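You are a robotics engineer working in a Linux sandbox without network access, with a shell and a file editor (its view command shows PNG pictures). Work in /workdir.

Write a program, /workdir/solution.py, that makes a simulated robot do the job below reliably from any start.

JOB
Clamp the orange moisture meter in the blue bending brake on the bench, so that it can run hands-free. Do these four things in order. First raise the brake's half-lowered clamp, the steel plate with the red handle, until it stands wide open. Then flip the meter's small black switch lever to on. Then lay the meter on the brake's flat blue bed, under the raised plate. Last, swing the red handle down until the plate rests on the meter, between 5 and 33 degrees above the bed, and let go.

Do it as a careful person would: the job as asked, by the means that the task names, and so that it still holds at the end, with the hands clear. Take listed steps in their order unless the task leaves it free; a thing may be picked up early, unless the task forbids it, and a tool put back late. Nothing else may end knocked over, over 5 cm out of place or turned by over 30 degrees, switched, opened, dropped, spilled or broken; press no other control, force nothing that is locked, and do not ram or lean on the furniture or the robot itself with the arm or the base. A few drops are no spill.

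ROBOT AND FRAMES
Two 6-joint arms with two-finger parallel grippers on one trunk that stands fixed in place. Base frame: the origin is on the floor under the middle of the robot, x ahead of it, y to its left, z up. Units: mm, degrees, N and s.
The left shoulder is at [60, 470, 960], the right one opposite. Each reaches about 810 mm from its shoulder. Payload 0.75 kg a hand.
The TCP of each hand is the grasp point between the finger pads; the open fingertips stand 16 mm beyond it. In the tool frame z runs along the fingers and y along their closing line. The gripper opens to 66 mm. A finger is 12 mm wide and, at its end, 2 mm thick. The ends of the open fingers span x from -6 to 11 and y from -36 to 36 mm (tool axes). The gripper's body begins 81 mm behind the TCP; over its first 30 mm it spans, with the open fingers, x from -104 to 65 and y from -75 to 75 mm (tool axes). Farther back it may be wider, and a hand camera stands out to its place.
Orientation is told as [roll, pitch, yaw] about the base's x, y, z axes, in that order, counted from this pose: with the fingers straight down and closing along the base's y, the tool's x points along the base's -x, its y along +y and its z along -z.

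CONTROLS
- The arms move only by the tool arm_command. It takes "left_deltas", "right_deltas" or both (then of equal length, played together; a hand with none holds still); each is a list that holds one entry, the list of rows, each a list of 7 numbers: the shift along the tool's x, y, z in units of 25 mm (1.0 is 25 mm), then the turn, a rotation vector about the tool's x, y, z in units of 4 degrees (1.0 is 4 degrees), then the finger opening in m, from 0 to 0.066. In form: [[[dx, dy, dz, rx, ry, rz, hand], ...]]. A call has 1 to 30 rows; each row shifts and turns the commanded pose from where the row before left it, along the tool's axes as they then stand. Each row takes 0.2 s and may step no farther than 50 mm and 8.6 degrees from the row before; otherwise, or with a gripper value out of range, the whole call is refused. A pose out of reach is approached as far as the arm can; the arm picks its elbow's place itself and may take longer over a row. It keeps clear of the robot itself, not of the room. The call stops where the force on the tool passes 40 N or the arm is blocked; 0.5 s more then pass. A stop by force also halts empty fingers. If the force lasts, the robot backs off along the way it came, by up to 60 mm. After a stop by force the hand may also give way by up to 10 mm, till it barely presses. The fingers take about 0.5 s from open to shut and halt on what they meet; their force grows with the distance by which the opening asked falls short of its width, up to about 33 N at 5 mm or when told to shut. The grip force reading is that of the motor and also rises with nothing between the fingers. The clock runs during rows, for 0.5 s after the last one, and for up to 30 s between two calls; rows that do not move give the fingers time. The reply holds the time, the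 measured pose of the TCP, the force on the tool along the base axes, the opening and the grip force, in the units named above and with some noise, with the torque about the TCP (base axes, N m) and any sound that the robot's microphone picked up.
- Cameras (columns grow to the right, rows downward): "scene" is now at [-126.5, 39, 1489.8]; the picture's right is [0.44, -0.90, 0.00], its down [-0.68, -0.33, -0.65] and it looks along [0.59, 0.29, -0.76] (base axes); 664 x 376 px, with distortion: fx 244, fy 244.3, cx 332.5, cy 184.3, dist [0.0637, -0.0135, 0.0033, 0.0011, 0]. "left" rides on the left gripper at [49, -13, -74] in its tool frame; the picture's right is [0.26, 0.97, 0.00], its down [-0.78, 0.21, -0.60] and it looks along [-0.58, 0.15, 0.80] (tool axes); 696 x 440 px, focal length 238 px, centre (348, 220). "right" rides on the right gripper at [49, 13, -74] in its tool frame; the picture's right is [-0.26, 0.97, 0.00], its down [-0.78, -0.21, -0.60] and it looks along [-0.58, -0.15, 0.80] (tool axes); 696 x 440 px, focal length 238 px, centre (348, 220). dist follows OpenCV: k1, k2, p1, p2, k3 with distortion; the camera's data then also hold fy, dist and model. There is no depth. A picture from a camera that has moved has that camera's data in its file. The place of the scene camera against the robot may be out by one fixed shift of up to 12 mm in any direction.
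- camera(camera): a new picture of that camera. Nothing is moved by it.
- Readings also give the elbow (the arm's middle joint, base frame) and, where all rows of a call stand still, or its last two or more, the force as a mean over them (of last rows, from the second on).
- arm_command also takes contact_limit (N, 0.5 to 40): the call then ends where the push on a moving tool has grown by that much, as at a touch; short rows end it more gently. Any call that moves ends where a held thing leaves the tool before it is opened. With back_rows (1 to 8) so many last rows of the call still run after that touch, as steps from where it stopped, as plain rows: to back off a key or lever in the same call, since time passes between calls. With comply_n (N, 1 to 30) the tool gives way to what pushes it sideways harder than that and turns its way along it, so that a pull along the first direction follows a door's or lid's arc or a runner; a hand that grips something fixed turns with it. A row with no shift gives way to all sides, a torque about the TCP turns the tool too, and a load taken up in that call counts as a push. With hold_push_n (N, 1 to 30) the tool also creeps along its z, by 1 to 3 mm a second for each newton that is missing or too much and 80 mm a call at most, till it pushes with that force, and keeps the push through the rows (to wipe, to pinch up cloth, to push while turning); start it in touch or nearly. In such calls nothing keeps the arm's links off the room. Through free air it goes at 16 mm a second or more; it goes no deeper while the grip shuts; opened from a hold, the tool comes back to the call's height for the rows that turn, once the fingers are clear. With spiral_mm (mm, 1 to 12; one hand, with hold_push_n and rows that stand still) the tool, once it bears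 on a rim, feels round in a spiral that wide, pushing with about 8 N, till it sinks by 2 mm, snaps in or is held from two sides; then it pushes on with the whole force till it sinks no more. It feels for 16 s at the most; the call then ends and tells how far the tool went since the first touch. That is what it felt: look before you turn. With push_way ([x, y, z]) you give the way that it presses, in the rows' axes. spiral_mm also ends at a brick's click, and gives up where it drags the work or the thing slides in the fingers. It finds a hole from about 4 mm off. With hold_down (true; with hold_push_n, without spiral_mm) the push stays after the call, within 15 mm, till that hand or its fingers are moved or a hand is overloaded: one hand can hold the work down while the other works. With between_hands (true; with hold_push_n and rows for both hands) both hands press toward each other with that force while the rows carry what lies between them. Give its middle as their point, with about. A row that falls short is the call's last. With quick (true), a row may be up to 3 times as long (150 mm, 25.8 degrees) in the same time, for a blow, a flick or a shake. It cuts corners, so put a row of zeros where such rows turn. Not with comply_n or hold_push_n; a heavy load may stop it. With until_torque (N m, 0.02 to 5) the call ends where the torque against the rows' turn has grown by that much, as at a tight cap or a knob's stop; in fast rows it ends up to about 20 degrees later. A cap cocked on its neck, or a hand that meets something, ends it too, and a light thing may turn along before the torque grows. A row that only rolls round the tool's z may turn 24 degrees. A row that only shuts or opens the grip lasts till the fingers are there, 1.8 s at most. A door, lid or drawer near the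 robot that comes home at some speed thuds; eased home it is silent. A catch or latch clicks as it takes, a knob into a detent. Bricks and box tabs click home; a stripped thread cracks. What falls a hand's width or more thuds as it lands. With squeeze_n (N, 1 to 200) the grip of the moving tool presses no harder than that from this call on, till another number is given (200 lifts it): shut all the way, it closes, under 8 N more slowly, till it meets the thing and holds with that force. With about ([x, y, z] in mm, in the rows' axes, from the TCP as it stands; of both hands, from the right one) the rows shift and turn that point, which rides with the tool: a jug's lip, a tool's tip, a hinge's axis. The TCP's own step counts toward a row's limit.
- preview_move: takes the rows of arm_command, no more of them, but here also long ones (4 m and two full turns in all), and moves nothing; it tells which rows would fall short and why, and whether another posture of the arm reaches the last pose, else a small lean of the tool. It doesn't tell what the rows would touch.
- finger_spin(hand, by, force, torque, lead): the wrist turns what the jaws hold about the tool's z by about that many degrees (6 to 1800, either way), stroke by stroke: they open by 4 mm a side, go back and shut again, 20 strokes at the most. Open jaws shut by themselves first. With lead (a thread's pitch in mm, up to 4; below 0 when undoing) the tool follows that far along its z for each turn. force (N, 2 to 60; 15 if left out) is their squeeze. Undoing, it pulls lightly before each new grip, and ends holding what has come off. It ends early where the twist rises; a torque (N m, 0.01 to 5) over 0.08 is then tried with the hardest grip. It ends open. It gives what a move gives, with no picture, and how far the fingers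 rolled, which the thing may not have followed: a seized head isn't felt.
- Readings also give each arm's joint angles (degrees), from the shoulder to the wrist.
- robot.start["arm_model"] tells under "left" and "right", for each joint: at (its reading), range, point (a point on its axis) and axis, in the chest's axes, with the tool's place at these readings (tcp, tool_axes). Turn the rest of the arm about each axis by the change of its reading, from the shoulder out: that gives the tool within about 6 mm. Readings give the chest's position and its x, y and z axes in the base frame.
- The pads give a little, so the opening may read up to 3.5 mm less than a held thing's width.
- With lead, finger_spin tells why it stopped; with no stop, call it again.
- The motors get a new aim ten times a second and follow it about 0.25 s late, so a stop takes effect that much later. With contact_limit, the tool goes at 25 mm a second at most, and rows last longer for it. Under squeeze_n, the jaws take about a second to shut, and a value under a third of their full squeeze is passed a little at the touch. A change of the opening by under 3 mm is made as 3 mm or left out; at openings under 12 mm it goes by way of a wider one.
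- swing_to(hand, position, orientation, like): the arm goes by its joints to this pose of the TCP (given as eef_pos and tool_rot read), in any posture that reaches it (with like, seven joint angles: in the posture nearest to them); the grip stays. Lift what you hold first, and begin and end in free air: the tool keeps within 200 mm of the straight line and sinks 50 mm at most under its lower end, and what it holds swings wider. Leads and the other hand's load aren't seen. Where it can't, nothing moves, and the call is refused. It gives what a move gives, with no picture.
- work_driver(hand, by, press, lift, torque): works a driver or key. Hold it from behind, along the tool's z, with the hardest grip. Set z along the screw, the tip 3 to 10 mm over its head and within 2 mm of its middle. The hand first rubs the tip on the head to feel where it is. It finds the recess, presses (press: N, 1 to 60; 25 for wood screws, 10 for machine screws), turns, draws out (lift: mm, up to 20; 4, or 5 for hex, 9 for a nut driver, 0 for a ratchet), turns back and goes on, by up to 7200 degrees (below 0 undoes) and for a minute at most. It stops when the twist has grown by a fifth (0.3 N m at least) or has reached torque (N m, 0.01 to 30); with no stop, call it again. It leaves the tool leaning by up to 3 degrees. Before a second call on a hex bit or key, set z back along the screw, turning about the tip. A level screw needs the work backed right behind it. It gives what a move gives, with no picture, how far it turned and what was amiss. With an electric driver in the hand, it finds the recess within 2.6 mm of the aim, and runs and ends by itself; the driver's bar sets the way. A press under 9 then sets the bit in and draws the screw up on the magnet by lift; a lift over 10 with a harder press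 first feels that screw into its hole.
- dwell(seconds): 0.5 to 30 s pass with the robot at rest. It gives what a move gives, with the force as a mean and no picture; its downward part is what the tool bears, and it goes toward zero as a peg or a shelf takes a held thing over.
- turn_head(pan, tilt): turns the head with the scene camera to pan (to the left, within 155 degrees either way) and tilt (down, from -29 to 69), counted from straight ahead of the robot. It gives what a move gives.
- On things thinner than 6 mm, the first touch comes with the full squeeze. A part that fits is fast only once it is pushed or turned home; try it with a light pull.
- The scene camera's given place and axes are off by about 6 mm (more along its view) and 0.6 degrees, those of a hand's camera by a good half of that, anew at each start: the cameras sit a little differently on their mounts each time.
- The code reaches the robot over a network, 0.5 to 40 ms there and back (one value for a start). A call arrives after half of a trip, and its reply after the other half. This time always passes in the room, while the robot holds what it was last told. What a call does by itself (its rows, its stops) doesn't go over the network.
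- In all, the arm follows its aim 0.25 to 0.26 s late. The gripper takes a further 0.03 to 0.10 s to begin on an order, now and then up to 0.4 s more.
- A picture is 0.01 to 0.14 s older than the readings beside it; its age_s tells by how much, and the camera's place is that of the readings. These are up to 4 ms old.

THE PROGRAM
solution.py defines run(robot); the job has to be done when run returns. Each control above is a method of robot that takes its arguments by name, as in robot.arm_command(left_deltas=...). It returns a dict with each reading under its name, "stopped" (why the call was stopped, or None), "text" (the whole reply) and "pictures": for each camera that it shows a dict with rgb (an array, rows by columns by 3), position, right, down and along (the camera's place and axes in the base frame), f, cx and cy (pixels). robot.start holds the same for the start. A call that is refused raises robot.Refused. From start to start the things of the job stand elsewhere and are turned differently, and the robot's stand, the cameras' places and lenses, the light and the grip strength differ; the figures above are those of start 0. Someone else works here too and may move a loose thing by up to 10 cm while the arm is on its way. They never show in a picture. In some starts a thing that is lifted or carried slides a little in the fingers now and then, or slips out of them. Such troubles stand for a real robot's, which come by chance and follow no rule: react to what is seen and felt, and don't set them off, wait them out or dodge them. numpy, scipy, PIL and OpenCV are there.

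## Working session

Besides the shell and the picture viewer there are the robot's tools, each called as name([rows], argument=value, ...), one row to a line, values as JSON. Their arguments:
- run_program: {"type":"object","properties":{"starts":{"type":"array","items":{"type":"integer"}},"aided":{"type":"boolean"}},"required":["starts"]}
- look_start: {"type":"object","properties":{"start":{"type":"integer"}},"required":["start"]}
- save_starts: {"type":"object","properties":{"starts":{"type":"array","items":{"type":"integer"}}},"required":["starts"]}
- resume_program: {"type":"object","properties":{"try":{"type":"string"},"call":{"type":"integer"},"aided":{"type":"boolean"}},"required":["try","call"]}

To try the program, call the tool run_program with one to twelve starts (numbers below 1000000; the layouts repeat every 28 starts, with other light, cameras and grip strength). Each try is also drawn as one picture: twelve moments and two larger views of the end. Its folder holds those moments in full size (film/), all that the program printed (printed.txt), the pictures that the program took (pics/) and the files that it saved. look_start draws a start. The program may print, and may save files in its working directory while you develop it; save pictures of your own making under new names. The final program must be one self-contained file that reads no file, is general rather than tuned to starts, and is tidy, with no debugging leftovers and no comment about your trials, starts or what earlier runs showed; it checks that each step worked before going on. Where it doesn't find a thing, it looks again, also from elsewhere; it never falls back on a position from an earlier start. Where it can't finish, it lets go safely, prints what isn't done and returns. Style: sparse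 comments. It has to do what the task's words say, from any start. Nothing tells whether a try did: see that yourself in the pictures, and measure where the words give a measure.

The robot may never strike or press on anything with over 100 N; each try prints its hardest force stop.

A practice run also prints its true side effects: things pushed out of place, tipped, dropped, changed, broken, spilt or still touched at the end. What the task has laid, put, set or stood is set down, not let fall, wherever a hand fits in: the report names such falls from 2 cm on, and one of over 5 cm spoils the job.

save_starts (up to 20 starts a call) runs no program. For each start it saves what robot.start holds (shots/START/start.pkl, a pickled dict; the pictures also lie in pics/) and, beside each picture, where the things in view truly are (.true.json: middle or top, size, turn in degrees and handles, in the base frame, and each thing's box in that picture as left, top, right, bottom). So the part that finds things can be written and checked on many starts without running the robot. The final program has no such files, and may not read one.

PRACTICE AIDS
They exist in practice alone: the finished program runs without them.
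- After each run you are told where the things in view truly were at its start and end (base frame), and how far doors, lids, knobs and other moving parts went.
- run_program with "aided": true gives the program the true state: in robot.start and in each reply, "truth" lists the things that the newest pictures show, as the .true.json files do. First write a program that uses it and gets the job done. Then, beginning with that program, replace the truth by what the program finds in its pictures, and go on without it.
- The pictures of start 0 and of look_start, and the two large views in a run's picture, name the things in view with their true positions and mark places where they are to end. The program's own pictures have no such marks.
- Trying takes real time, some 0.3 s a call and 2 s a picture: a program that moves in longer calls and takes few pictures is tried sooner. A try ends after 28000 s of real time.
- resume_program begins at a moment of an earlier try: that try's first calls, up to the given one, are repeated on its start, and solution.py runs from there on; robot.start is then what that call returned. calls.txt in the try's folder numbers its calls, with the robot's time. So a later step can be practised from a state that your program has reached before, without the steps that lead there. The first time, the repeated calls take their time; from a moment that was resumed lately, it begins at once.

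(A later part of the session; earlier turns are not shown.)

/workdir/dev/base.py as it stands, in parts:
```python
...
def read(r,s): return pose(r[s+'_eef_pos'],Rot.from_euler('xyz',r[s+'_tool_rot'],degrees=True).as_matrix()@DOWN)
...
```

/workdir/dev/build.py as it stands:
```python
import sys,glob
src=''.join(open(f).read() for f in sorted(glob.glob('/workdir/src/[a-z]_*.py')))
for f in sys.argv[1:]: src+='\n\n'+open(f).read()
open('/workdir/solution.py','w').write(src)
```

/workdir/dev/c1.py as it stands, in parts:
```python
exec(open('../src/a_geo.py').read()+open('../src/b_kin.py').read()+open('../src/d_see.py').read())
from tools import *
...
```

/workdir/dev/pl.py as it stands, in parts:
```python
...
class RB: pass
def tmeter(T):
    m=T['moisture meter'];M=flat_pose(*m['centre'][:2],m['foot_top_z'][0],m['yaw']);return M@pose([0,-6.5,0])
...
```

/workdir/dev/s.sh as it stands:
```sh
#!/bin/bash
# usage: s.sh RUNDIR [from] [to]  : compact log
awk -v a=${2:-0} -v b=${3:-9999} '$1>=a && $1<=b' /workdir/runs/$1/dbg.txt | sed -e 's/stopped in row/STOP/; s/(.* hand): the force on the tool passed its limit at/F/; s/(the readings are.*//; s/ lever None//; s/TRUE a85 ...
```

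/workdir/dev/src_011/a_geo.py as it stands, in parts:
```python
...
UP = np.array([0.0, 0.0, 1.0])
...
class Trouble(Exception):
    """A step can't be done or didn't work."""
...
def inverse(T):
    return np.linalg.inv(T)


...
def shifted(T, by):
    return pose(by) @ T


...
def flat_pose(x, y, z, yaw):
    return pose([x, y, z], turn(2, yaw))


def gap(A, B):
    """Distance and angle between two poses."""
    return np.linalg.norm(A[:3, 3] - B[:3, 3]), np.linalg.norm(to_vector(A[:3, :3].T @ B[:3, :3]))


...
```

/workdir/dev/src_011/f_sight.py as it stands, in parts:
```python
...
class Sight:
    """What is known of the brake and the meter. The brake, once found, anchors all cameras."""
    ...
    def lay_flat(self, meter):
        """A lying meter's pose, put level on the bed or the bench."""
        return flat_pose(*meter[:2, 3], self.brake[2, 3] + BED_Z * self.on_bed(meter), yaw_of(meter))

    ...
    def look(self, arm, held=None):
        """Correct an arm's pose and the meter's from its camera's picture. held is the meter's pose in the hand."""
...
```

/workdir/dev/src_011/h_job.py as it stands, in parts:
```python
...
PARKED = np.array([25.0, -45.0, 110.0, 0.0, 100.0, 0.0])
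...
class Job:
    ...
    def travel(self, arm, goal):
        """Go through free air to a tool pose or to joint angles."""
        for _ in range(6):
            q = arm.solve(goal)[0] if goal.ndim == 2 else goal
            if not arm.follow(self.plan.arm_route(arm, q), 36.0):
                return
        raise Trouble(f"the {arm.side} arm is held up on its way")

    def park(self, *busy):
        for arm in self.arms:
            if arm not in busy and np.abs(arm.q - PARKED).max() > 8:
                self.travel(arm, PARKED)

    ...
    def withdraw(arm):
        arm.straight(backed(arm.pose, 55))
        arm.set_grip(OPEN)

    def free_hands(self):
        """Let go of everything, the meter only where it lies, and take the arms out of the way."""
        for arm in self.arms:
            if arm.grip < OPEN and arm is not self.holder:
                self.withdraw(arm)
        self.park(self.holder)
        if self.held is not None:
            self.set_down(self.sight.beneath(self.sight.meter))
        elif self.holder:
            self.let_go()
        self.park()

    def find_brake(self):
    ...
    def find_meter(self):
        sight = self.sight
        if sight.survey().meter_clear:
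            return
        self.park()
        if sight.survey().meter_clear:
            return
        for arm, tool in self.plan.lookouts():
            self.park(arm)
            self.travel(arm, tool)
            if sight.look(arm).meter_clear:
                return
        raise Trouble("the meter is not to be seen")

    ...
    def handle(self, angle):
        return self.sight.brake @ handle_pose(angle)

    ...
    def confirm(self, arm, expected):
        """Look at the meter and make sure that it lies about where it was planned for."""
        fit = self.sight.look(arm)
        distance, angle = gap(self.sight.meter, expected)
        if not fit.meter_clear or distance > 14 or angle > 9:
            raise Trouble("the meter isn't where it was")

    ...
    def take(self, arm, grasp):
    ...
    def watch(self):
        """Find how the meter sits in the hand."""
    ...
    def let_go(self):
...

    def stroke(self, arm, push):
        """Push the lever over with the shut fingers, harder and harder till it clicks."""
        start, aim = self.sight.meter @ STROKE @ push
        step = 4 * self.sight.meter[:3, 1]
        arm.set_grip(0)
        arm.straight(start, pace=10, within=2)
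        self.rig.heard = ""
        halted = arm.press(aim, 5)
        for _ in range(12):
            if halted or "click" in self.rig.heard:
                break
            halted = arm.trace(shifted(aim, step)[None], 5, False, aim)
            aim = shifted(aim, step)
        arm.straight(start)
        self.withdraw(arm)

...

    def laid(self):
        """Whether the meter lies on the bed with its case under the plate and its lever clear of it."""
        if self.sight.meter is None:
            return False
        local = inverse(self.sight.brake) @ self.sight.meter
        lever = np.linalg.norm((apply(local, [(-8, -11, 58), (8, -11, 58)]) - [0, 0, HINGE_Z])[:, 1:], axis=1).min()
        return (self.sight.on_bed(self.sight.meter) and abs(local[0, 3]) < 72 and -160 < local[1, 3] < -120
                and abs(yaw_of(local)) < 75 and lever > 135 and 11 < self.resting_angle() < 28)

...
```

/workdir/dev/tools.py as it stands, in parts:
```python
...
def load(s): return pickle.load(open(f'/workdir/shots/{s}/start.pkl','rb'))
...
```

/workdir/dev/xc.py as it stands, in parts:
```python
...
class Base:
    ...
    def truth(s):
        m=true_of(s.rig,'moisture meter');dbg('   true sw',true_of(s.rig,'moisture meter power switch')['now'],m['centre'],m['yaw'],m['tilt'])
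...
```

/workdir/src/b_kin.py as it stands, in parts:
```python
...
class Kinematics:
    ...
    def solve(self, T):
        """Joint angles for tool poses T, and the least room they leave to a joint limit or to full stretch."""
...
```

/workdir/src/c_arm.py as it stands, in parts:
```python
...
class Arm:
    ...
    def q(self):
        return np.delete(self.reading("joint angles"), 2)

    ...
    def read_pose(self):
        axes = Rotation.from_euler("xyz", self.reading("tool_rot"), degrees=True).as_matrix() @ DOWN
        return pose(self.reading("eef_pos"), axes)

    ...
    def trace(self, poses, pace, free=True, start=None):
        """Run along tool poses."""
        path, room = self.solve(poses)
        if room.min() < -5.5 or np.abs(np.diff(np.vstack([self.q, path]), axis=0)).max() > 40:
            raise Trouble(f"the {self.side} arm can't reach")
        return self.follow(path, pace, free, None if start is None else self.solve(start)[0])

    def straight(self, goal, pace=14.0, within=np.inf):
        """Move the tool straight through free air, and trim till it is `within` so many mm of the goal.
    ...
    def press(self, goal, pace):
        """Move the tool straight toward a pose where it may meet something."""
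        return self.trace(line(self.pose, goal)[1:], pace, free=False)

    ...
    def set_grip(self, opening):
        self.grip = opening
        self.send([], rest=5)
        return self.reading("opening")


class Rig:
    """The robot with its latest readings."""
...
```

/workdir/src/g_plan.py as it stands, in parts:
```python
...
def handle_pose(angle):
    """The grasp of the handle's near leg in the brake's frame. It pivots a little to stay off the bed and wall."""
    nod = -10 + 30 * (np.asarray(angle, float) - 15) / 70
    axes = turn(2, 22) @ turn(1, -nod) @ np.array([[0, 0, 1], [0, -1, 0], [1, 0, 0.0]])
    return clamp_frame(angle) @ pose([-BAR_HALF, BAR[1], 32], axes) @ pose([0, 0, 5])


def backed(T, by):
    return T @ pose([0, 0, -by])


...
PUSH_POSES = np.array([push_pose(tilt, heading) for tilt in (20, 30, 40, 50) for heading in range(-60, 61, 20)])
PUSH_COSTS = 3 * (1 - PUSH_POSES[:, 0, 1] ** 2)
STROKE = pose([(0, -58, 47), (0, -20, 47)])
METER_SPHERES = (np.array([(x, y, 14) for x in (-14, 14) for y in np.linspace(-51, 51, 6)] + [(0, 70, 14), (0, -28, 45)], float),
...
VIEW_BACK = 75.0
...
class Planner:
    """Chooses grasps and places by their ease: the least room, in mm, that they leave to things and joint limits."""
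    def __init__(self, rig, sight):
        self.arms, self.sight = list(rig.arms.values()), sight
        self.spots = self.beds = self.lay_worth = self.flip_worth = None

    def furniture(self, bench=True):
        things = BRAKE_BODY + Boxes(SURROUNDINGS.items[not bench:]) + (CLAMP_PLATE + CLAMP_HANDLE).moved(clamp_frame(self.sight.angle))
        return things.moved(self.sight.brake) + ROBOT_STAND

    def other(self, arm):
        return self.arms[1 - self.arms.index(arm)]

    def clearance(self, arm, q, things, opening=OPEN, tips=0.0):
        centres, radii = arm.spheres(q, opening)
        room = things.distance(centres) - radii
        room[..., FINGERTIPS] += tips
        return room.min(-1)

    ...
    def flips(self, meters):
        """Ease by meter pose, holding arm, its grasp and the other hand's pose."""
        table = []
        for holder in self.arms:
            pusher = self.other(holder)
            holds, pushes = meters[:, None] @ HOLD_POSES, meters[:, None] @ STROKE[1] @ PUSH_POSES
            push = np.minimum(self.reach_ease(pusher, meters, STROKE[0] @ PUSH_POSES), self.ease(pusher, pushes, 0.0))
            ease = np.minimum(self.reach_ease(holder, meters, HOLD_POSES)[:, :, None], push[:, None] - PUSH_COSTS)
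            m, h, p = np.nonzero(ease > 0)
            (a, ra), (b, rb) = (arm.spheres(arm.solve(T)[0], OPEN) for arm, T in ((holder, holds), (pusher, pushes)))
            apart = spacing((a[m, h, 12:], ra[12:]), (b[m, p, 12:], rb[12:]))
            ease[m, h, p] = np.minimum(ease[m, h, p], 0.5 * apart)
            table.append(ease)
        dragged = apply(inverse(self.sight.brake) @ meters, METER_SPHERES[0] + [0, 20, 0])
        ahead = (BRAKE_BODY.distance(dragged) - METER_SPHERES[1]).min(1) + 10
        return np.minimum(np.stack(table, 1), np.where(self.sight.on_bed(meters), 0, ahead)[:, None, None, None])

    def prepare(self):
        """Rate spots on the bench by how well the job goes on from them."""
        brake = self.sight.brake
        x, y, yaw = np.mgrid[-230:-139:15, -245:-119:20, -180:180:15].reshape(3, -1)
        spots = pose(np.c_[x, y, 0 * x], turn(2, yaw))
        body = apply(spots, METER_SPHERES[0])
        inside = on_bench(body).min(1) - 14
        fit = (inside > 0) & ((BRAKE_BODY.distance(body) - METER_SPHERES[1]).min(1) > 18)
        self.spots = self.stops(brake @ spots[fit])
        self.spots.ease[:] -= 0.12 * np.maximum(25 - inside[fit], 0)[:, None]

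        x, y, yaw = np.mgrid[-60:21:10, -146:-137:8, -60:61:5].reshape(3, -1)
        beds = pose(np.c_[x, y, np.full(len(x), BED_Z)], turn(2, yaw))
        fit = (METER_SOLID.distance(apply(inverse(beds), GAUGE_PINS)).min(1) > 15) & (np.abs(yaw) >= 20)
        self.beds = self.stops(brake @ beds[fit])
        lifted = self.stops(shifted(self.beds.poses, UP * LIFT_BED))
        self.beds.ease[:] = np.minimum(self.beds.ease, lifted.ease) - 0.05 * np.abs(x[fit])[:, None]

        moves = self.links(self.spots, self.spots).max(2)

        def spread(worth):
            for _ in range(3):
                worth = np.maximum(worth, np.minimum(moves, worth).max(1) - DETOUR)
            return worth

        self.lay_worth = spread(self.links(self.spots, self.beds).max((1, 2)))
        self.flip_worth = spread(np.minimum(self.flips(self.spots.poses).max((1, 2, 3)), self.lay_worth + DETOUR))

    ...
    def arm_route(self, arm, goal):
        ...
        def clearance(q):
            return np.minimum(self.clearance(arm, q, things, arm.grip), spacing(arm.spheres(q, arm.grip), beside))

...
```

```bash
cd /workdir/dev && cat hdr.py; cat > rt.py <<'E'
exec(open('pl.py').read().split("if __name__")[0])
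for s in (0,1,7,14,15,18,21):
    r=RB();r.start=load(s);rig=Rig(r);S=Sight(rig);T=truth(s);b=tuple(T['flashing brake clamp']['pivot'][:2]);S.brake=flat_pose(*b,860,0);S.meter=tmeter(T);P=Planner(rig,S)
    arm=rig.arms['left']
    for a in (25,35,45,85):
        S.angle=a
        goal=arm.solve(backed(S.brake@handle_pose(a),90))[0]
        things=P.furniture()
        t=time.time()
        try: n=len(P.arm_route(arm,goal))
        except Trouble: n=None
        print(s,b,a,'q',goal.round(),'ends',P.clearance(arm,np.array([arm.q,goal]),things).round(1),n,'%.2f'%(time.time()-t))
E
python3 rt.py
```

```text
import glob,pickle,sys,time,json
for f in sorted(glob.glob('/workdir/src/[a-z]_*.py')): exec(compile(open(f).read(),f,'exec'))
from tools import load,truth,loadpic,zoom,Image,ImageDraw
from scipy.optimize import least_squares
np.set_printoptions(precision=1,suppress=True,linewidth=170)
def readpose(r,s): return pose(r[s+'_eef_pos'],Rotation.from_euler('xyz',r[s+'_tool_rot'],degrees=True).as_matrix()@DOWN)
def show(v,px,box=None,size=(600,400),gamma=.7,text=''):
    if box is None:
        lo,hi=px.min(0)-12,px.max(0)+12;c=(lo+hi)/2;w=max(hi[0]-lo[0],(hi[1]-lo[1])*size[0]/size[1]);h=w*size[1]/size[0];box=(int(c[0]-w/2),int(c[1]-h/2),int(c[0]+w/2),int(c[1]+h/2))
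    im=Image.fromarray((255*(v.rgb/255)**gamma).astype('uint8')).crop(box).resize(size,Image.BICUBIC);dr=ImageDraw.Draw(im);k=np.array(size)/[box[2]-box[0],box[3]-box[1]]
    for a in (px+.5-box[:2])*k: dr.rectangle([*(a-.6),*(a+.6)],fill='lime')
    dr.text((3,3),text,fill='yellow');return im
def grid(ims,cols,name='z'):
    w,h=ims[0].size;out=Image.new('RGB',(w*cols,h*((len(ims)+cols-1)//cols)))
    for i,im in enumerate(ims): out.paste(im,(i%cols*w,i//cols*h))
    out.save(f'/workdir/pics/{name}.png')
0 (570.0, 235.0) 25 q [ 68.  15.  98. -78.  81. -45.] ends [-16.   60.3] 155 3.73
0 (570.0, 235.0) 35 q [ 68.  13. 100. -79.  80. -35.] ends [-16.   56.8] 153 3.90
0 (570.0, 235.0) 45 q [ 67.  10. 102. -80.  80. -26.] ends [-16.   53.3] 145 3.87
0 (570.0, 235.0) 85 q [ 62.   3. 106. -74.  80.   4.] ends [-16.   39.3] 137 3.56
1 (570.0, 185.0) 25 q [ 71.  24.  85. -77.  84. -49.] ends [30.9 60.3] 167 2.83
1 (570.0, 185.0) 35 q [ 70.  21.  88. -78.  84. -39.] ends [30.9 56.8] 160 1.27
1 (570.0, 185.0) 45 q [ 70.  18.  90. -78.  83. -30.] ends [30.9 53.3] 157 1.34
1 (570.0, 185.0) 85 q [ 65.  11.  95. -72.  84.   2.] ends [30.9 39.3] 164 1.34
7 (620.0, 235.0) 25 q [ 62.  19.  92. -80.  76. -48.] ends [19.2 60.3] 134 1.90
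7 (620.0, 235.0) 35 q [ 61.  16.  95. -81.  75. -38.] ends [19.2 56.8] 132 2.08
7 (620.0, 235.0) 45 q [ 61.  14.  97. -81.  75. -29.] ends [19.2 53.3] 133 2.16
7 (620.0, 235.0) 85 q [ 55.   7. 100. -75.  74.   1.] ends [19.2 39.3] 122 1.69
14 (570.0, 285.0) 25 q [ 65.   7. 109. -80.  78. -42.] ends [19.  60.3] 167 2.69
14 (570.0, 285.0) 35 q [ 65.   5. 111. -81.  77. -33.] ends [19.  56.8] 158 2.44
14 (570.0, 285.0) 45 q [ 64.   2. 113. -81.  77. -24.] ends [19.  53.3] 165 2.57
14 (570.0, 285.0) 85 q [ 58.  -5. 115. -75.  75.   4.] ends [19.  39.3] 156 2.14
15 (570.0, 235.0) 25 q [ 68.  15.  98. -78.  81. -45.] ends [-16.5  60.3] 155 3.62
15 (570.0, 235.0) 35 q [ 68.  13. 100. -79.  80. -35.] ends [-16.5  56.8] 153 3.67
15 (570.0, 235.0) 45 q [ 67.  10. 102. -80.  80. -26.] ends [-16.5  53.3] 140 2.76
15 (570.0, 235.0) 85 q [ 62.   3. 106. -74.  80.   4.] ends [-16.5  39.3] 137 3.68
18 (620.0, 185.0) 25 q [ 65.  27.  79. -78.  79. -52.] ends [53.9 60.3] 138 1.17
18 (620.0, 185.0) 35 q [ 64.  24.  82. -79.  79. -42.] ends [53.9 56.8] 136 0.94
18 (620.0, 185.0) 45 q [ 64.  22.  85. -79.  78. -33.] ends [53.9 53.3] 134 0.98
18 (620.0, 185.0) 85 q [ 59.  15.  89. -73.  78.  -1.] ends [53.9 39.3] 124 1.71
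21 (570.0, 285.0) 25 q [ 65.   7. 109. -80.  78. -42.] ends [19.1 60.3] 167 2.52
21 (570.0, 285.0) 35 q [ 65.   5. 111. -81.  77. -33.] ends [19.1 56.8] 158 2.62
21 (570.0, 285.0) 45 q [ 64.   2. 113. -81.  77. -24.] ends [19.1 53.3] 165 2.66
21 (570.0, 285.0) 85 q [ 58.  -5. 115. -75.  75.   4.] ends [19.1 39.3] 155 2.22
```

```bash
cd /workdir && python3 - <<'E'
def sub(f,a,b):
    s=open(f).read();assert s.count(a)==1,(f,a,s.count(a));open(f,'w').write(s.replace(a,b))
K='src/b_kin.py';A='src/c_arm.py';P='src/g_plan.py';J='src/h_job.py'
sub(J,'''        self.park(arm)
        self.travel(arm, backed(self.handle(sight.angle), 90))''','''        self.park()
        self.travel(arm, backed(self.handle(sight.angle), 90))''')
s=open(J).read()
a=s.index('    def stroke(');b=s.index('    def laid(')
s=s[:a]+'''    def stroke(self, arm, push, step):
        """Push the lever with the shut fingers, steering their tip along its upper end; tells whether it clicked."""
        meter = self.sight.meter
        aim = start = meter @ STROKE[0] @ push
        arm.set_grip(0)
        arm.straight(start, pace=10, within=2)
        self.rig.heard = ""
        for _ in range(int(90 / step)):
            aside, ahead, above = (inverse(meter @ STROKE[0]) @ arm.pose @ inverse(push))[:3, 3]
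            if "click" in self.rig.heard or ahead > 46:
                break
            before, aim = aim, shifted(aim, meter[:3, :3] @ np.clip([-0.6 * aside, step, -0.6 * above], -step, step))
            if arm.trace(aim[None], 3 * step, False, before):
                break
        arm.straight(start)
        self.withdraw(arm)
        return "click" in self.rig.heard

    def flip(self, holder, grasp, push):
        """One hand holds the meter on the bench while the other pushes its lever."""
        sight, pusher = self.sight, self.plan.other(holder)
        self.take(holder, grasp)
        if not sight.lit:
            holder.press(shifted(holder.pose, -4 * UP), 14)
            expected = sight.meter = sight.lay_flat(sight.meter)
            self.travel(pusher, backed(expected @ STROKE[0] @ push, VIEW_BACK))
            for step in (4, 7, 10):
                self.confirm(pusher, expected)
                pusher.straight(backed(sight.meter @ STROKE[0] @ push, 25), within=2.5)
                self.confirm(pusher, expected)
                if sight.lit or self.stroke(pusher, push, step):
                    break
            self.park(holder)
            self.watch()
        self.let_go()
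        if not sight.look(holder).meter_clear:
            raise Trouble("the meter doesn't lie where it was held")
        if not sight.lit:
            self.plan.distrust(push)
        return True

'''+s[b:]
open(J,'w').write(s)
sub(P,'''PUSH_COSTS = 3 * (1 - PUSH_POSES[:, 0, 1] ** 2)
''','''PUSH_COSTS = 3 * (1 - PUSH_POSES[:, 0, 1] ** 2)
''')
sub(P,'''        self.spots = self.beds = self.lay_worth = self.flip_worth = None
''','''        self.spots = self.beds = self.lay_worth = self.flip_worth = None
        self.push_costs = PUSH_COSTS
''')
sub(P,'''push[:, None] - PUSH_COSTS)''','''push[:, None] - self.push_costs)''')
sub(P,'''    def prepare(self):''','''    def distrust(self, push):
        """Count against the pushes that are like one that failed."""
        self.push_costs = self.push_costs + 3.0 * np.array([gap(push, other)[1] < 25 for other in PUSH_POSES])
        self.prepare()

    def prepare(self):''')
E
python3 dev/build.py; cd dev; cat > rt.py <<'E'
exec(open('pl.py').read().split("if __name__")[0])
rng=np.random.default_rng(1)
for s in range(28):
    r=RB();r.start=load(s);rig=Rig(r);S=Sight(rig);T=truth(s);b=tuple(T['flashing brake clamp']['pivot'][:2]);S.meter=tmeter(T);P=Planner(rig,S)
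    arm=rig.arms['left'];out=[]
    for k in range(3):
        S.brake=flat_pose(*(b+rng.normal(size=2)*8),860+rng.normal()*2,rng.normal());S.angle=35
        t=time.time()
        try: n=len(P.arm_route(arm,PARKED))
        except Trouble: n=None
        out.append('%s %s %.1f'%(P.clearance(arm,arm.q[None],P.furniture()).round(),n,time.time()-t))
    print(s,b,arm.read_pose[:3,3],out)
E
python3 rt.py
```

```text
0 (570.0, 235.0) [ 300.5  470.1 1158.3] ['[-15.] 48 0.1', '[-14.] 48 0.0', '[-15.] 48 0.0']
1 (570.0, 185.0) [ 300.2  470.  1158.3] ['[22.] 48 0.0', '[33.] 48 0.0', '[26.] 48 0.0']
2 (570.0, 235.0) [ 300.5  470.7 1158.2] ['[-3.] 61 0.2', '[-16.] 48 0.0', '[-27.] 48 0.0']
3 (570.0, 235.0) [ 300.4  470.1 1158.2] ['[-3.] 49 0.0', '[-15.] 48 0.0', '[-18.] 48 0.0']
4 (570.0, 235.0) [ 300.5  469.8 1157.6] ['[-15.] 48 0.0', '[-11.] 48 0.0', '[-12.] 48 0.0']
5 (570.0, 235.0) [ 301.   469.6 1158.1] ['[-18.] 48 0.0', '[-10.] 48 0.0', '[-20.] 48 0.0']
6 (570.0, 235.0) [ 300.2  469.6 1158.1] ['[-20.] 48 0.0', '[-7.] 48 0.0', '[-12.] 48 0.0']
7 (620.0, 235.0) [ 300.4  470.4 1158. ] ['[14.] 51 0.0', '[17.] 51 0.0', '[12.] 51 0.0']
8 (570.0, 235.0) [ 300.7  469.9 1157.7] ['[-16.] 48 0.0', '[-21.] 48 0.0', '[-8.] 48 0.0']
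9 (570.0, 235.0) [ 300.2  469.7 1157.9] ['[-6.] 48 0.0', '[-23.] 48 0.0', '[-18.] 48 0.0']
10 (570.0, 235.0) [ 300.6  470.4 1158.6] ['[2.] 48 0.0', '[4.] 48 0.0', '[-10.] 49 0.0']
11 (570.0, 235.0) [ 300.3  470.  1158. ] ['[-21.] 48 0.0', '[-13.] 48 0.0', '[-29.] 48 0.0']
12 (570.0, 185.0) [ 300.3  469.7 1157.9] ['[33.] 47 0.0', '[36.] 43 0.0', '[14.] 43 0.0']
13 (620.0, 235.0) [ 300.6  470.4 1157.5] ['[18.] 48 0.0', '[22.] 51 0.0', '[15.] 51 0.0']
14 (570.0, 285.0) [ 285.8  551.6 1158. ] ['[19.] 72 0.1', '[20.] 72 0.1', '[31.] 79 0.1']
15 (570.0, 235.0) [ 300.5  469.8 1158.3] ['[-6.] 49 0.0', '[-5.] 48 0.0', '[-14.] 54 0.1']
16 (570.0, 235.0) [ 300.4  470.4 1157.8] ['[3.] 48 0.0', '[-10.] 48 0.0', '[-9.] 48 0.0']
17 (570.0, 235.0) [ 300.3  470.2 1158.4] ['[-9.] 49 0.0', '[-17.] 48 0.0', '[-16.] 48 0.0']
18 (620.0, 185.0) [ 300.   469.6 1157.8] ['[53.] 39 0.0', '[48.] 39 0.0', '[55.] 39 0.0']
19 (570.0, 235.0) [ 300.7  469.8 1157.9] ['[-10.] 49 0.0', '[-0.] 49 0.0', '[-28.] 48 0.0']
20 (570.0, 185.0) [ 300.1  469.7 1158.4] ['[28.] 48 0.0', '[42.] 43 0.0', '[29.] 48 0.0']
21 (570.0, 285.0) [ 286.2  552.1 1158.3] ['[24.] 70 0.1', '[15.] 81 0.2', '[9.] 79 0.2']
22 (570.0, 185.0) [ 300.1  470.  1158.6] ['[32.] 43 0.0', '[37.] 43 0.0', '[5.] 61 0.2']
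23 (570.0, 185.0) [ 300.3  470.3 1157.9] ['[35.] 48 0.0', '[35.] 43 0.0', '[27.] 48 0.0']
24 (620.0, 235.0) [ 300.6  470.2 1157.6] ['[17.] 48 0.0', '[14.] 51 0.0', '[13.] 48 0.0']
25 (570.0, 185.0) [ 300.   469.4 1158.1] ['[30.] 47 0.0', '[32.] 47 0.0', '[26.] 47 0.0']
26 (570.0, 185.0) [ 300.3  470.  1158. ] ['[26.] 48 0.0', '[12.] 49 0.0', '[32.] 48 0.0']
27 (570.0, 185.0) [ 300.4  469.9 1158.3] ['[30.] 48 0.0', '[25.] 48 0.0', '[35.] 43 0.0']
```

```bash
cd /workdir && python3 dev/build.py dev/log.py && python3 -c "import ast;ast.parse(open('solution.py').read())"
```

```text
(no output)
```

run_program(starts=[42,15,16,18,21,24], aided=true)

```text
start 42: the program ran to its end; ended at 1715 s after 1348 calls; force stops 0; side effects: none; picture: runs/012_start42/film.png
truly, at the start (base frame, mm): flashing brake clamp middle [570.0, 220.0, 1035.0], turned to 35.0 degrees (shut 0.0, open 85.0); moisture meter power switch middle [355.0, 73.0, 904.0], turned to -0.0 degrees (shut 0.0, open 50.0); moisture meter middle [361.0, 113.0, 874.0], turned -8.0 degrees; flashing brake bed top [570.0, 155.0, 960.0], turned 0.0 degrees; emergency light cord middle [565.0, 463.0, 1117.0]; anchors tilt bin middle [487.0, 317.0, 1321.0], turned to -0.0 degrees (shut 0.0, open 42.0); duct fan wheel middle [577.0, 670.0, 960.0], turned to -0.0 degrees (shut 0.0, open 360.0); barb tees tilt bin middle [612.0, 317.0, 1321.0], turned to -0.0 degrees (shut 0.0, open 42.0)
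truly, at the end (base frame, mm): flashing brake clamp middle [570.0, 284.0, 1066.0], turned to 85.0 degrees (shut 0.0, open 85.0); moisture meter power switch middle [340.0, 119.0, 904.0], turned to 50.0 degrees (shut 0.0, open 50.0); moisture meter middle [340.0, 147.0, 874.0], turned 0.0 degrees; flashing brake bed top [570.0, 155.0, 960.0], turned 0.0 degrees; anchors tilt bin middle [487.0, 317.0, 1321.0], turned to -0.0 degrees (shut 0.0, open 42.0)
truly, parts that move: flashing brake clamp turns from 0 (shut) to 85 (open) degrees: 35 at the start, 35 to 85 on the way, 85 at the end; moisture meter power switch turns from 0 (shut) to 50 (open) degrees: -0 at the start, -0 to 50 on the way, 50 at the end; anchors tilt bin turns from 0 (shut) to 42 (open) degrees: -0 at the start, -0 to -0 on the way, -0 at the end; duct fan wheel turns from 0 (shut) to 360 (open) degrees: -0 at the start, -0 to -0 on the way, -0 at the end; barb tees tilt bin turns from 0 (shut) to 42 (open) degrees: -0 at the start, -0 to -0 on the way, -0 at the end; flashing brake apron lever turns from 0 (shut) to 92 (open) degrees: -0 at the start, -0 to -0 on the way, -0 at the end; clamps tilt bin turns from 0 (shut) to 42 (open) degrees: -0 at the start, -0 to -0 on the way, -0 at the end
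Trying again: the meter isn't switched on and laid on the bed.
Trying again: the meter isn't switched on and laid on the bed.
Trying again: the meter isn't switched on and laid on the bed.
Trying again: the meter isn't switched on and laid on the bed.
Trying again: the meter isn't switched on and laid on the bed.
Stopped because the meter isn't switched on and laid on the bed. Not done: laying the meter on the bed, lowering the plate onto the meter.

start 15: the program ran to its end; ended at 276 s after 161 calls; force stops 0; side effects: none; picture: runs/012_start15/film.png
truly, at the start (base frame, mm): flashing brake clamp middle [570.0, 170.0, 1035.0], turned to 35.0 degrees (shut 0.0, open 85.0); moisture meter power switch middle [445.0, 15.0, 904.0], turned to -0.0 degrees (shut 0.0, open 50.0); moisture meter middle [407.0, -1.0, 874.0], turned 113.0 degrees; flashing brake bed top [570.0, 105.0, 960.0], turned 0.0 degrees; emergency light cord middle [565.0, 413.0, 1117.0]; anchors tilt bin middle [487.0, 267.0, 1321.0], turned to -0.0 degrees (shut 0.0, open 42.0); duct fan wheel middle [577.0, 620.0, 960.0], turned to -0.0 degrees (shut 0.0, open 360.0); barb tees tilt bin middle [612.0, 267.0, 1321.0], turned to -0.0 degrees (shut 0.0, open 42.0)
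truly, at the end (base frame, mm): flashing brake clamp middle [570.0, 157.0, 1013.0], turned to 17.5 degrees (shut 0.0, open 85.0); moisture meter power switch middle [492.0, 86.0, 1004.0], turned to 50.0 degrees (shut 0.0, open 50.0); moisture meter middle [516.0, 100.0, 974.0], turned -61.0 degrees; flashing brake bed top [570.0, 105.0, 960.0], turned 0.0 degrees; anchors tilt bin middle [487.0, 267.0, 1321.0], turned to -0.0 degrees (shut 0.0, open 42.0)
truly, parts that move: flashing brake clamp turns from 0 (shut) to 85 (open) degrees: 35 at the start, 17.5 to 85 on the way, 17.5 at the end; moisture meter power switch turns from 0 (shut) to 50 (open) degrees: -0 at the start, -0 to 50 on the way, 50 at the end; anchors tilt bin turns from 0 (shut) to 42 (open) degrees: -0 at the start, -0 to -0 on the way, -0 at the end; duct fan wheel turns from 0 (shut) to 360 (open) degrees: -0 at the start, -0 to -0 on the way, -0 at the end; barb tees tilt bin turns from 0 (shut) to 42 (open) degrees: -0 at the start, -0 to -0 on the way, -0 at the end; flashing brake apron lever turns from 0 (shut) to 92 (open) degrees: -0 at the start, -0 to -0 on the way, -0 at the end; clamps tilt bin turns from 0 (shut) to 42 (open) degrees: -0 at the start, -0 to -0 on the way, -0 at the end; flashing strip leg turns from 0 (shut) to 110 (open) degrees: 0 at the start, 0 to 0 on the way, 0 at the end
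Done: the meter is on, and the plate rests on it at 17 degrees.

start 16: the program ran to its end; ended at 296 s after 170 calls; force stops 2, the hardest at 40 N; side effects: none; picture: runs/012_start16/film.png
truly, at the start (base frame, mm): flashing brake clamp middle [570.0, 170.0, 1035.0], turned to 35.0 degrees (shut 0.0, open 85.0); moisture meter power switch middle [383.0, 32.0, 904.0], turned to -0.0 degrees (shut 0.0, open 50.0); moisture meter middle [423.0, 24.0, 874.0], turned -102.0 degrees; flashing brake bed top [570.0, 105.0, 960.0], turned 0.0 degrees; emergency light cord middle [565.0, 413.0, 1117.0]; anchors tilt bin middle [487.0, 267.0, 1321.0], turned to -0.0 degrees (shut 0.0, open 42.0); duct fan wheel middle [577.0, 620.0, 960.0], turned to -0.0 degrees (shut 0.0, open 360.0); barb tees tilt bin middle [612.0, 267.0, 1321.0], turned to -0.0 degrees (shut 0.0, open 42.0)
truly, at the end (base frame, mm): flashing brake clamp middle [570.0, 158.0, 1016.0], turned to 19.8 degrees (shut 0.0, open 85.0); moisture meter power switch middle [513.0, 72.0, 1004.0], turned to 50.0 degrees (shut 0.0, open 50.0); moisture meter middle [526.0, 97.0, 974.0], turned -27.0 degrees; flashing brake bed top [570.0, 105.0, 960.0], turned 0.0 degrees; anchors tilt bin middle [487.0, 267.0, 1321.0], turned to -0.0 degrees (shut 0.0, open 42.0)
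truly, parts that move: flashing brake clamp turns from 0 (shut) to 85 (open) degrees: 35 at the start, 19.8 to 85 on the way, 19.8 at the end; moisture meter power switch turns from 0 (shut) to 50 (open) degrees: -0 at the start, -0 to 50 on the way, 50 at the end; anchors tilt bin turns from 0 (shut) to 42 (open) degrees: -0 at the start, -0 to -0 on the way, -0 at the end; duct fan wheel turns from 0 (shut) to 360 (open) degrees: -0 at the start, -0 to -0 on the way, -0 at the end; barb tees tilt bin turns from 0 (shut) to 42 (open) degrees: -0 at the start, -0 to -0 on the way, -0 at the end; flashing brake apron lever turns from 0 (shut) to 92 (open) degrees: -0 at the start, -0 to -0 on the way, -0 at the end; clamps tilt bin turns from 0 (shut) to 42 (open) degrees: -0 at the start, -0 to -0 on the way, -0 at the end; flashing strip leg turns from 0 (shut) to 110 (open) degrees: 0 at the start, 0 to 0 on the way, 0 at the end
Trying again: the meter isn't where it was.
Done: the meter is on, and the plate rests on it at 20 degrees.

start 18: the program ran to its end; ended at 292 s after 158 calls; force stops 0; side effects: none; picture: runs/012_start18/film.png
truly, at the start (base frame, mm): flashing brake clamp middle [620.0, 120.0, 1035.0], turned to 35.0 degrees (shut 0.0, open 85.0); moisture meter power switch middle [397.0, -89.0, 904.0], turned to -0.0 degrees (shut 0.0, open 50.0); moisture meter middle [402.0, -49.0, 874.0], turned -7.0 degrees; flashing brake bed top [620.0, 55.0, 960.0], turned 0.0 degrees; emergency light cord middle [615.0, 363.0, 1117.0]; anchors tilt bin middle [538.0, 217.0, 1321.0], turned to -0.0 degrees (shut 0.0, open 42.0); duct fan wheel middle [627.0, 570.0, 960.0], turned to -0.0 degrees (shut 0.0, open 360.0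)
truly, at the end (base frame, mm): flashing brake clamp middle [620.0, 107.0, 1015.0], turned to 19.0 degrees (shut 0.0, open 85.0); moisture meter power switch middle [559.0, 20.0, 1004.0], turned to 50.0 degrees (shut 0.0, open 50.0); moisture meter middle [573.0, 44.0, 974.0], turned -29.0 degrees; anchors tilt bin middle [538.0, 217.0, 1321.0], turned to -0.0 degrees (shut 0.0, open 42.0)
truly, parts that move: flashing brake clamp turns from 0 (shut) to 85 (open) degrees: 35 at the start, 19 to 85 on the way, 19 at the end; moisture meter power switch turns from 0 (shut) to 50 (open) degrees: -0 at the start, -0 to 50 on the way, 50 at the end; anchors tilt bin turns from 0 (shut) to 42 (open) degrees: -0 at the start, -0 to -0 on the way, -0 at the end; duct fan wheel turns from 0 (shut) to 360 (open) degrees: -0 at the start, -0 to -0 on the way, -0 at the end; flashing brake apron lever turns from 0 (shut) to 92 (open) degrees: -0 at the start, -0 to -0 on the way, -0 at the end; barb tees tilt bin turns from 0 (shut) to 42 (open) degrees: -0 at the start, -0 to -0 on the way, -0 at the end; clamps tilt bin turns from 0 (shut) to 42 (open) degrees: -0 at the start, -0 to -0 on the way, -0 at the end; flashing strip leg turns from 0 (shut) to 110 (open) degrees: 0 at the start, 0 to 0 on the way, 0 at the end
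Trying again: the meter isn't where it was.
Done: the meter is on, and the plate rests on it at 19 degrees.

start 21: the program ran to its end; ended at 561 s after 239 calls; force stops 0; side effects: meter was dropped, not set down; moisture meter was let fall 7 cm into its place; picture: runs/012_start21/film.png
truly, at the start (base frame, mm): flashing brake clamp middle [570.0, 220.0, 1035.0], turned to 35.0 degrees (shut 0.0, open 85.0); moisture meter power switch middle [366.0, 21.0, 904.0], turned to -0.0 degrees (shut 0.0, open 50.0); moisture meter middle [379.0, 60.0, 874.0], turned -19.0 degrees; flashing brake bed top [570.0, 155.0, 960.0], turned 0.0 degrees; emergency light cord middle [565.0, 463.0, 1117.0]; anchors tilt bin middle [487.0, 317.0, 1321.0], turned to -0.0 degrees (shut 0.0, open 42.0); duct fan wheel middle [577.0, 670.0, 960.0], turned to -0.0 degrees (shut 0.0, open 360.0); barb tees tilt bin middle [612.0, 317.0, 1321.0], turned to -0.0 degrees (shut 0.0, open 42.0)
truly, at the end (base frame, mm): flashing brake clamp middle [570.0, 284.0, 1066.0], turned to 85.0 degrees (shut 0.0, open 85.0); moisture meter power switch middle [356.0, 68.0, 888.0], turned to 50.0 degrees (shut 0.0, open 50.0); moisture meter middle [345.0, 107.0, 888.0], turned -125.0 degrees; flashing brake bed top [570.0, 155.0, 960.0], turned 0.0 degrees; anchors tilt bin middle [487.0, 317.0, 1321.0], turned to -0.0 degrees (shut 0.0, open 42.0)
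truly, parts that move: flashing brake clamp turns from 0 (shut) to 85 (open) degrees: 35 at the start, 34 to 85 on the way, 85 at the end; moisture meter power switch turns from 0 (shut) to 50 (open) degrees: -0 at the start, -0 to 50 on the way, 50 at the end; anchors tilt bin turns from 0 (shut) to 42 (open) degrees: -0 at the start, -0 to -0 on the way, -0 at the end; duct fan wheel turns from 0 (shut) to 360 (open) degrees: -0 at the start, -0 to -0 on the way, -0 at the end; barb tees tilt bin turns from 0 (shut) to 42 (open) degrees: -0 at the start, -0 to -0 on the way, -0 at the end; flashing brake apron lever turns from 0 (shut) to 92 (open) degrees: -0 at the start, -0 to -0 on the way, -0 at the end; clamps tilt bin turns from 0 (shut) to 42 (open) degrees: -0 at the start, -0 to -0 on the way, -0 at the end; flashing strip leg turns from 0 (shut) to 110 (open) degrees: 0 at the start, 0 to 0 on the way, 0 at the end
Trying again: the meter slipped out of the fingers.
Trying again: the left arm can't reach.
Trying again: the meter is not to be seen.
Trying again: the meter is not to be seen.
Trying again: the meter is not to be seen.
Trying again: the meter is not to be seen.
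Trying again: the meter is not to be seen.
Stopped because the meter is not to be seen. Not done: laying the meter on the bed, lowering the plate onto the meter.

start 24: the program ran to its end; ended at 309 s after 170 calls; force stops 2, the hardest at 40 N; side effects: none; picture: runs/012_start24/film.png
truly, at the start (base frame, mm): flashing brake clamp middle [620.0, 170.0, 1035.0], turned to 35.0 degrees (shut 0.0, open 85.0); moisture meter power switch middle [437.0, 25.0, 904.0], turned to -0.0 degrees (shut 0.0, open 50.0); moisture meter middle [476.0, 36.0, 874.0], turned -75.0 degrees; flashing brake bed top [620.0, 105.0, 960.0], turned 0.0 degrees; emergency light cord middle [615.0, 413.0, 1117.0]; anchors tilt bin middle [538.0, 267.0, 1321.0], turned to -0.0 degrees (shut 0.0, open 42.0); duct fan wheel middle [627.0, 620.0, 960.0], turned to -0.0 degrees (shut 0.0, open 360.0); barb tees tilt bin middle [663.0, 267.0, 1321.0], turned to -0.0 degrees (shut 0.0, open 42.0)
truly, at the end (base frame, mm): flashing brake clamp middle [620.0, 157.0, 1015.0], turned to 18.9 degrees (shut 0.0, open 85.0); moisture meter power switch middle [554.0, 70.0, 1004.0], turned to 50.0 degrees (shut 0.0, open 50.0); moisture meter middle [568.0, 94.0, 974.0], turned -30.0 degrees; flashing brake bed top [620.0, 105.0, 960.0], turned 0.0 degrees; anchors tilt bin middle [538.0, 267.0, 1321.0], turned to -0.0 degrees (shut 0.0, open 42.0)
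truly, parts that move: flashing brake clamp turns from 0 (shut) to 85 (open) degrees: 35 at the start, 18.9 to 85 on the way, 18.9 at the end; moisture meter power switch turns from 0 (shut) to 50 (open) degrees: -0 at the start, -0 to 50 on the way, 50 at the end; anchors tilt bin turns from 0 (shut) to 42 (open) degrees: -0 at the start, -0 to -0 on the way, -0 at the end; duct fan wheel turns from 0 (shut) to 360 (open) degrees: -0 at the start, -0 to -0 on the way, -0 at the end; barb tees tilt bin turns from 0 (shut) to 42 (open) degrees: -0 at the start, -0 to -0 on the way, -0 at the end; flashing brake apron lever turns from 0 (shut) to 92 (open) degrees: -0 at the start, -0 to -0 on the way, -0 at the end; clamps tilt bin turns from 0 (shut) to 42 (open) degrees: -0 at the start, -0 to -0 on the way, -0 at the end; flashing strip leg turns from 0 (shut) to 110 (open) degrees: 0 at the start, 0 to 0 on the way, 0 at the end
Done: the meter is on, and the plate rests on it at 19 degrees.
```

```bash
cd /workdir && dev/s.sh 012_start42 | grep -E '==|!!|STOP|heard|SURVEY' | head -50; dev/s.sh 012_start42 120 165 | cut -c1-200
```

```text
2 SURVEY True be 52/0.76 br 198/0.70 cl 112/0.63 me 25/0.67 di 11/0.71 a35.8 (-207.9,-178.1,0.0|-8.6) TRUE a35.0 TRUE (-209.9,-178.4,0.0|-8.0) tilt0 sw-25
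2 == swing 85.0
23 SURVEY True be 52/0.76 br 204/0.74 cl 96/0.73 me 25/0.68 di 10/0.73 a85.2 (-208.2,-178.0,0.0|-8.4) TRUE (-209.9,-178.4,0.0|-8.0) tilt0 sw-25
23 == find_meter
24 SURVEY True be 52/0.75 br 204/0.73 cl 96/0.73 me 25/0.66 di 10/0.74 a85.3 (-208.1,-178.1,0.0|-8.3) TRUE (-209.9,-178.4,0.0|-8.0) tilt0 sw-25
24 == carry right g-10 t38 c+1 (-230.0,-145.0,0.0|-0.0)
24 == take right g-10 t38 c+1
34 == set_down (-230.0,-145.0,0.0|-0.0)
39 == let_go
44 == flip left g36 t-20 c-1 g-7 t19 c+1
44 == take left g36 t-20 c-1
58 == stroke right g-7 t19 c+1 4
69 r n 2 t 123.0 at [322.1 103.4 912.4] F [ -7 -27 0] o 0.0 heard=click
74 == let_go
79 == carry left g-22 t20 c+1 (-185.0,-225.0,0.0|-60.0)
79 == take left g-22 t20 c+1
100 == set_down (-185.0,-225.0,0.0|-60.0)
104 == let_go
109 == carry left g-10 t20 c+1 (-230.0,-145.0,0.0|-0.0)
109 == take left g-10 t20 c+1
129 == set_down (-230.0,-145.0,0.0|-0.0)
133 == let_go
138 == carry left g-10 t20 c+1 (-185.0,-225.0,0.0|-60.0)
138 == take left g-10 t20 c+1
154 == set_down (-185.0,-225.0,0.0|-60.0)
158 == let_go
163 == carry left g-10 t20 c+1 (-230.0,-145.0,0.0|-0.0)
163 == take left g-10 t20 c+1
183 == set_down (-230.0,-145.0,0.0|-0.0)
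187 == let_go
192 == carry left g-22 t20 c+1 (-185.0,-225.0,0.0|-60.0)
192 == take left g-22 t20 c+1
209 == set_down (-185.0,-225.0,0.0|-60.0)
214 == let_go
219 == carry left g-10 t20 c+1 (-230.0,-145.0,0.0|-0.0)
219 == take left g-10 t20 c+1
237 == set_down (-230.0,-145.0,0.0|-0.0)
241 == let_go
248 == find_meter
249 SURVEY True be 52/0.62 br 211/0.75 cl 96/0.72 me 25/0.62 di 10/0.77 a85.4 (-226.8,-143.7,0.0|0.1) TRUE (-228.0,-143.5,0.0|0.0) tilt0 sw25
249 == carry left g-22 t20 c+1 (-185.0,-225.0,0.0|-60.0)
249 == take left g-22 t20 c+1
266 == set_down (-185.0,-225.0,0.0|-60.0)
270 == let_go
275 == carry left g-10 t20 c+1 (-230.0,-145.0,0.0|-0.0)
275 == take left g-10 t20 c+1
295 == set_down (-230.0,-145.0,0.0|-0.0)
299 == let_go
304 == carry left g-10 t20 c+1 (-185.0,-225.0,0.0|-60.0)
304 == take left g-10 t20 c+1
120 l n 8 t 193.1 at [344.6 58.6 893.6] F [ 13 -22 -5] o 55.4 
121 LOOK l held [-0.1 0.1 -0. 0.2 -0.3 0.1] be 66/0.81 br 0/0.00 me 126/0.66 di 113/0.86 a85.3 (-215.8,-221.7,12.3|-52.4) tcp [-0.2 -8. 20.6] t20 TRUE (-215.1,-221.0,11.0|-52.0) tilt1 sw25
122 l n 14 t 196.6 at [334.5 58.1 895.9] F [-5 9 0] o 55.4 
123 LOOK l held [ 0.2 0.8 -0.7 0.3 -0.5 0. ] be 54/0.73 br 0/0.00 me 126/0.72 di 113/0.85 a85.3 (-227.8,-219.3,13.8|-27.7) tcp [-0.2 -8.1 20.8] t20 off TRUE (-227.0,-218.8,12.0|-27.0) tilt1 sw25
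124 l n 14 t 200.1 at [335.7 69.6 896.2] F [ 16 -27 -2] o 55.4 
125 LOOK l held [ 0.1 0.9 -1. 0.1 -0.1 0.3] be 43/0.85 br 133/0.55 me 126/0.58 di 113/0.85 a85.3 (-230.1,-206.9,13.6|-2.8) tcp [-0.3 -8.1 20.9] t20 TRUE (-229.3,-206.5,13.0|-3.0) tilt0 sw25
126 l n 17 t 204.2 at [336.6 122. 897.3] F [ 14 -22 -3] o 55.4 
127 LOOK l held [-0.6 0.1 -2.6 -0.3 -0.3 0.1] be 85/0.78 br 215/0.65 me 128/0.56 di 113/0.88 a85.3 (-230.0,-155.4,13.2|1.2) tcp [-0.4 -8.1 20.9] t20 ON TRUE (-228.9,-155.5,15.0|1.0) tilt1 sw25
128 l n 5 t 205.9 at [336.7 133.1 898.2] F [ 13 -21 -3] o 55.4 
129 LOOK l held [-0.2 -0.9 -0.5 0.2 0. -0.1] be 92/0.82 br 130/0.64 me 128/0.54 di 113/0.86 a85.3 (-229.5,-145.1,16.2|0.2) tcp [-0.3 -8.1 20.9] t20 ON TRUE (-228.0,-143.5,18.0|0.0) tilt1 sw25
129 == set_down (-230.0,-145.0,0.0|-0.0)
130 l n 3 t 207.2 at [336.1 133. 885.8] F [ 2 -5 4] o 55.4 
131 LOOK l held [-0. -0.2 -0.2 -0. 0.1 0. ] be 88/0.92 br 118/0.64 me 128/0.53 di 113/0.87 a85.3 (-230.0,-144.5,4.2|-0.0) tcp [-0.3 -8.1 20.9] t20 ON TRUE (-229.0,-143.5,6.0|0.0) tilt1 sw25
132 l n 2 t 208.4 at [335.5 133. 879.9] F [-3 3 5] o 55.4 
133 LOOK l held [-0.1 -0. 0.2 0.1 0.2 -0. ] be 57/0.89 br 111/0.69 me 128/0.53 di 113/0.88 a85.3 (-230.9,-144.3,-1.4|0.3) tcp [-0.3 -8.1 20.9] t20 ON TRUE (-230.0,-143.5,0.0|0.0) tilt1 sw25
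133 == let_go
134 l n 1 t 209.3 at [335.4 133. 879.9] F [1 0 2] o 55.4 
135 l n 5 t 211.0 at [335.3 133.1 879.8] F [0 0 0] o 65.9 
136 l n 6 t 212.7 at [333.8 123.1 907.5] F [-1 3 -9] o 65.9 
137 l n 9 t 215.0 at [336. 107.5 950.8] F [-15 21 -6] o 65.9 
138 LOOK l [ 1.7 1.2 2.6 0.6 -0.1 -0.1] be 112/0.78 br 332/0.79 me 130/0.82 di 73/0.92 a85.3 (-230.0,-144.0,0.0|0.1) tcp [ 1.3 -32.8 92.8] t21 ON TRUE (-230.0,-143.5,0.0|0.0) tilt0 sw25
138 == carry left g-10 t20 c+1 (-185.0,-225.0,0.0|-60.0)
138 == take left g-10 t20 c+1
139 l n 2 t 216.2 at [338. 106. 951.9] F [ 16 -22 3] o 65.9 
140 LOOK l [-0. -0. 0.2 0. 0.2 0.1] be 111/0.77 br 329/0.79 me 125/0.82 di 75/0.92 a85.3 (-230.0,-143.9,0.0|0.1) tcp [ 1.5 -35.6 91.4] t20 ON TRUE (-230.0,-143.5,0.0|0.0) tilt0 sw25
141 l n 6 t 218.2 at [336.6 116.7 926.6] F [ 14 -22 1] o 65.9 
142 l n 4 t 219.5 at [336.1 122.7 907.3] F [ 13 -19 0] o 65.9 
143 LOOK l [-1. -0.2 -0. -0.1 -0.1 0. ] be 106/0.74 br 215/0.72 me 143/0.66 di 104/0.93 a85.3 (-230.2,-143.6,0.0|0.1) tcp [ -1. -19.5 46.6] t20 ON TRUE (-230.0,-143.5,0.0|0.0) tilt0 sw25
144 l n 6 t 221.4 at [335.9 131. 880.3] F [ 3 -4 6] o 65.9 
145 l n 5 t 223.2 at [336. 131.3 879.8] F [ 5 -12 9] o 55.4 
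146 LOOK l held [-0.8 -1.1 -2.9 -0.3 0.1 0. ] be 58/0.89 br 115/0.71 me 124/0.51 di 108/0.87 a85.3 (-231.0,-144.8,-2.8|0.3) tcp [ -0.3 -10.5 19. ] t20 ON TRUE (-230.0,-143.5,0.0|0.0) tilt0 sw25
147 l n 14 t 226.7 at [337.7 92.3 893.6] F [-13 22 -4] o 55.4 
148 LOOK l held [ 1.4 1.2 3.5 0.1 0.1 -0.2] be 75/0.84 br 170/0.66 me 124/0.58 di 108/0.79 a85.3 (-225.9,-181.5,17.6|-6.9) tcp [ -0.2 -10.5 18.9] t20 TRUE (-225.8,-181.5,17.0|-7.0) tilt0 sw25
149 l n 13 t 230.0 at [344.8 50.1 893.1] F [-12 24 -3] o 55.4 
150 LOOK l held [-0.2 -1. 0.8 -0.2 0.1 -0.2] be 54/0.74 br 0/0.00 me 124/0.71 di 108/0.84 a85.3 (-217.8,-226.7,14.4|-23.2) tcp [ -0.2 -10.5 18.9] t20 off TRUE (-217.5,-226.0,13.0|-23.0) tilt0 sw25
151 l n 14 t 233.4 at [360.6 33. 890.3] F [ 10 -19 -3] o 55.4 
152 LOOK l held [ 0.1 -0.6 0.3 -0.2 0.2 0.1] be 61/0.79 br 0/0.00 me 124/0.72 di 107/0.86 a85.3 (-198.9,-245.5,11.1|-43.6) tcp [ -0.2 -10.4 18.8] t20 off TRUE (-198.5,-244.7,9.0|-44.0) tilt1 sw25
153 l n 16 t 237.3 at [371.8 56.7 894.6] F [ 14 -24 -4] o 55.4 
154 LOOK l held [ 0.2 -1.9 -0.3 0.2 0.9 -0.4] be 61/0.76 br 10/0.72 me 124/0.67 di 107/0.86 a85.3 (-185.8,-225.6,14.7|-60.4) tcp [ -0.2 -10.5 18.8] t20 TRUE (-185.6,-223.2,14.0|-60.0) tilt1 sw25
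154 == set_down (-185.0,-225.0,0.0|-60.0)
155 l n 4 t 238.8 at [373.8 55.1 884.1] F [ 4 -4 6] o 55.4 
156 LOOK l held [-0.2 0.2 -0.2 -0.1 0.1 -0.2] be 67/0.78 br 4/0.47 me 124/0.69 di 107/0.86 a85.3 (-183.9,-225.3,4.4|-59.9) tcp [ -0.2 -10.5 18.8] t20 TRUE (-183.6,-222.3,4.0|-59.0) tilt1 sw25
157 l n 2 t 239.9 at [373.1 55. 879.9] F [ 2 -2 7] o 55.4 
158 LOOK l held [ 0. 0.2 -0.2 -0.1 0.1 -0.1] be 69/0.76 br 0/0.00 me 124/0.68 di 108/0.86 a85.3 (-184.3,-225.3,0.3|-59.8) tcp [ -0.3 -10.5 18.8] t20 TRUE (-184.6,-222.3,0.0|-59.0) tilt1 sw25
158 == let_go
159 l n 1 t 240.8 at [372.4 56.1 879.4] F [-7 14 -3] o 55.4 
160 l n 5 t 242.5 at [372.4 55.9 879.4] F [-1 4 1] o 65.9 
161 l n 5 t 244.1 at [364.7 52.2 907.5] F [-1 3 -9] o 65.9 
162 l n 6 t 245.8 at [348.6 41.7 949.6] F [ 0 2 -9] o 65.9 
163 LOOK l [-0.7 1.2 1.2 -0.4 -1. 0.7] be 137/0.82 br 11/0.59 me 120/0.88 di 76/0.92 a85.3 (-185.5,-222.4,0.0|-59.1) tcp [ 0.2 -38.8 90.2] t20 off TRUE (-184.6,-221.3,0.0|-59.0) tilt0 sw25
163 == carry left g-10 t20 c+1 (-230.0,-145.0,0.0|-0.0)
163 == take left g-10 t20 c+1
164 l n 2 t 247.0 at [351.3 45.3 951. ] F [-4 6 0] o 65.9 
165 LOOK l [-0.1 0. -0. -0. -0.1 0. ] be 140/0.82 br 17/0.53 me 126/0.86 di 76/0.92 a85.3 (-185.5,-222.4,0.0|-59.1) tcp [ -0. -34.9 90.3] t20 off TRUE (-184.6,-221.3,0.0|-59.0) tilt0 sw25
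```

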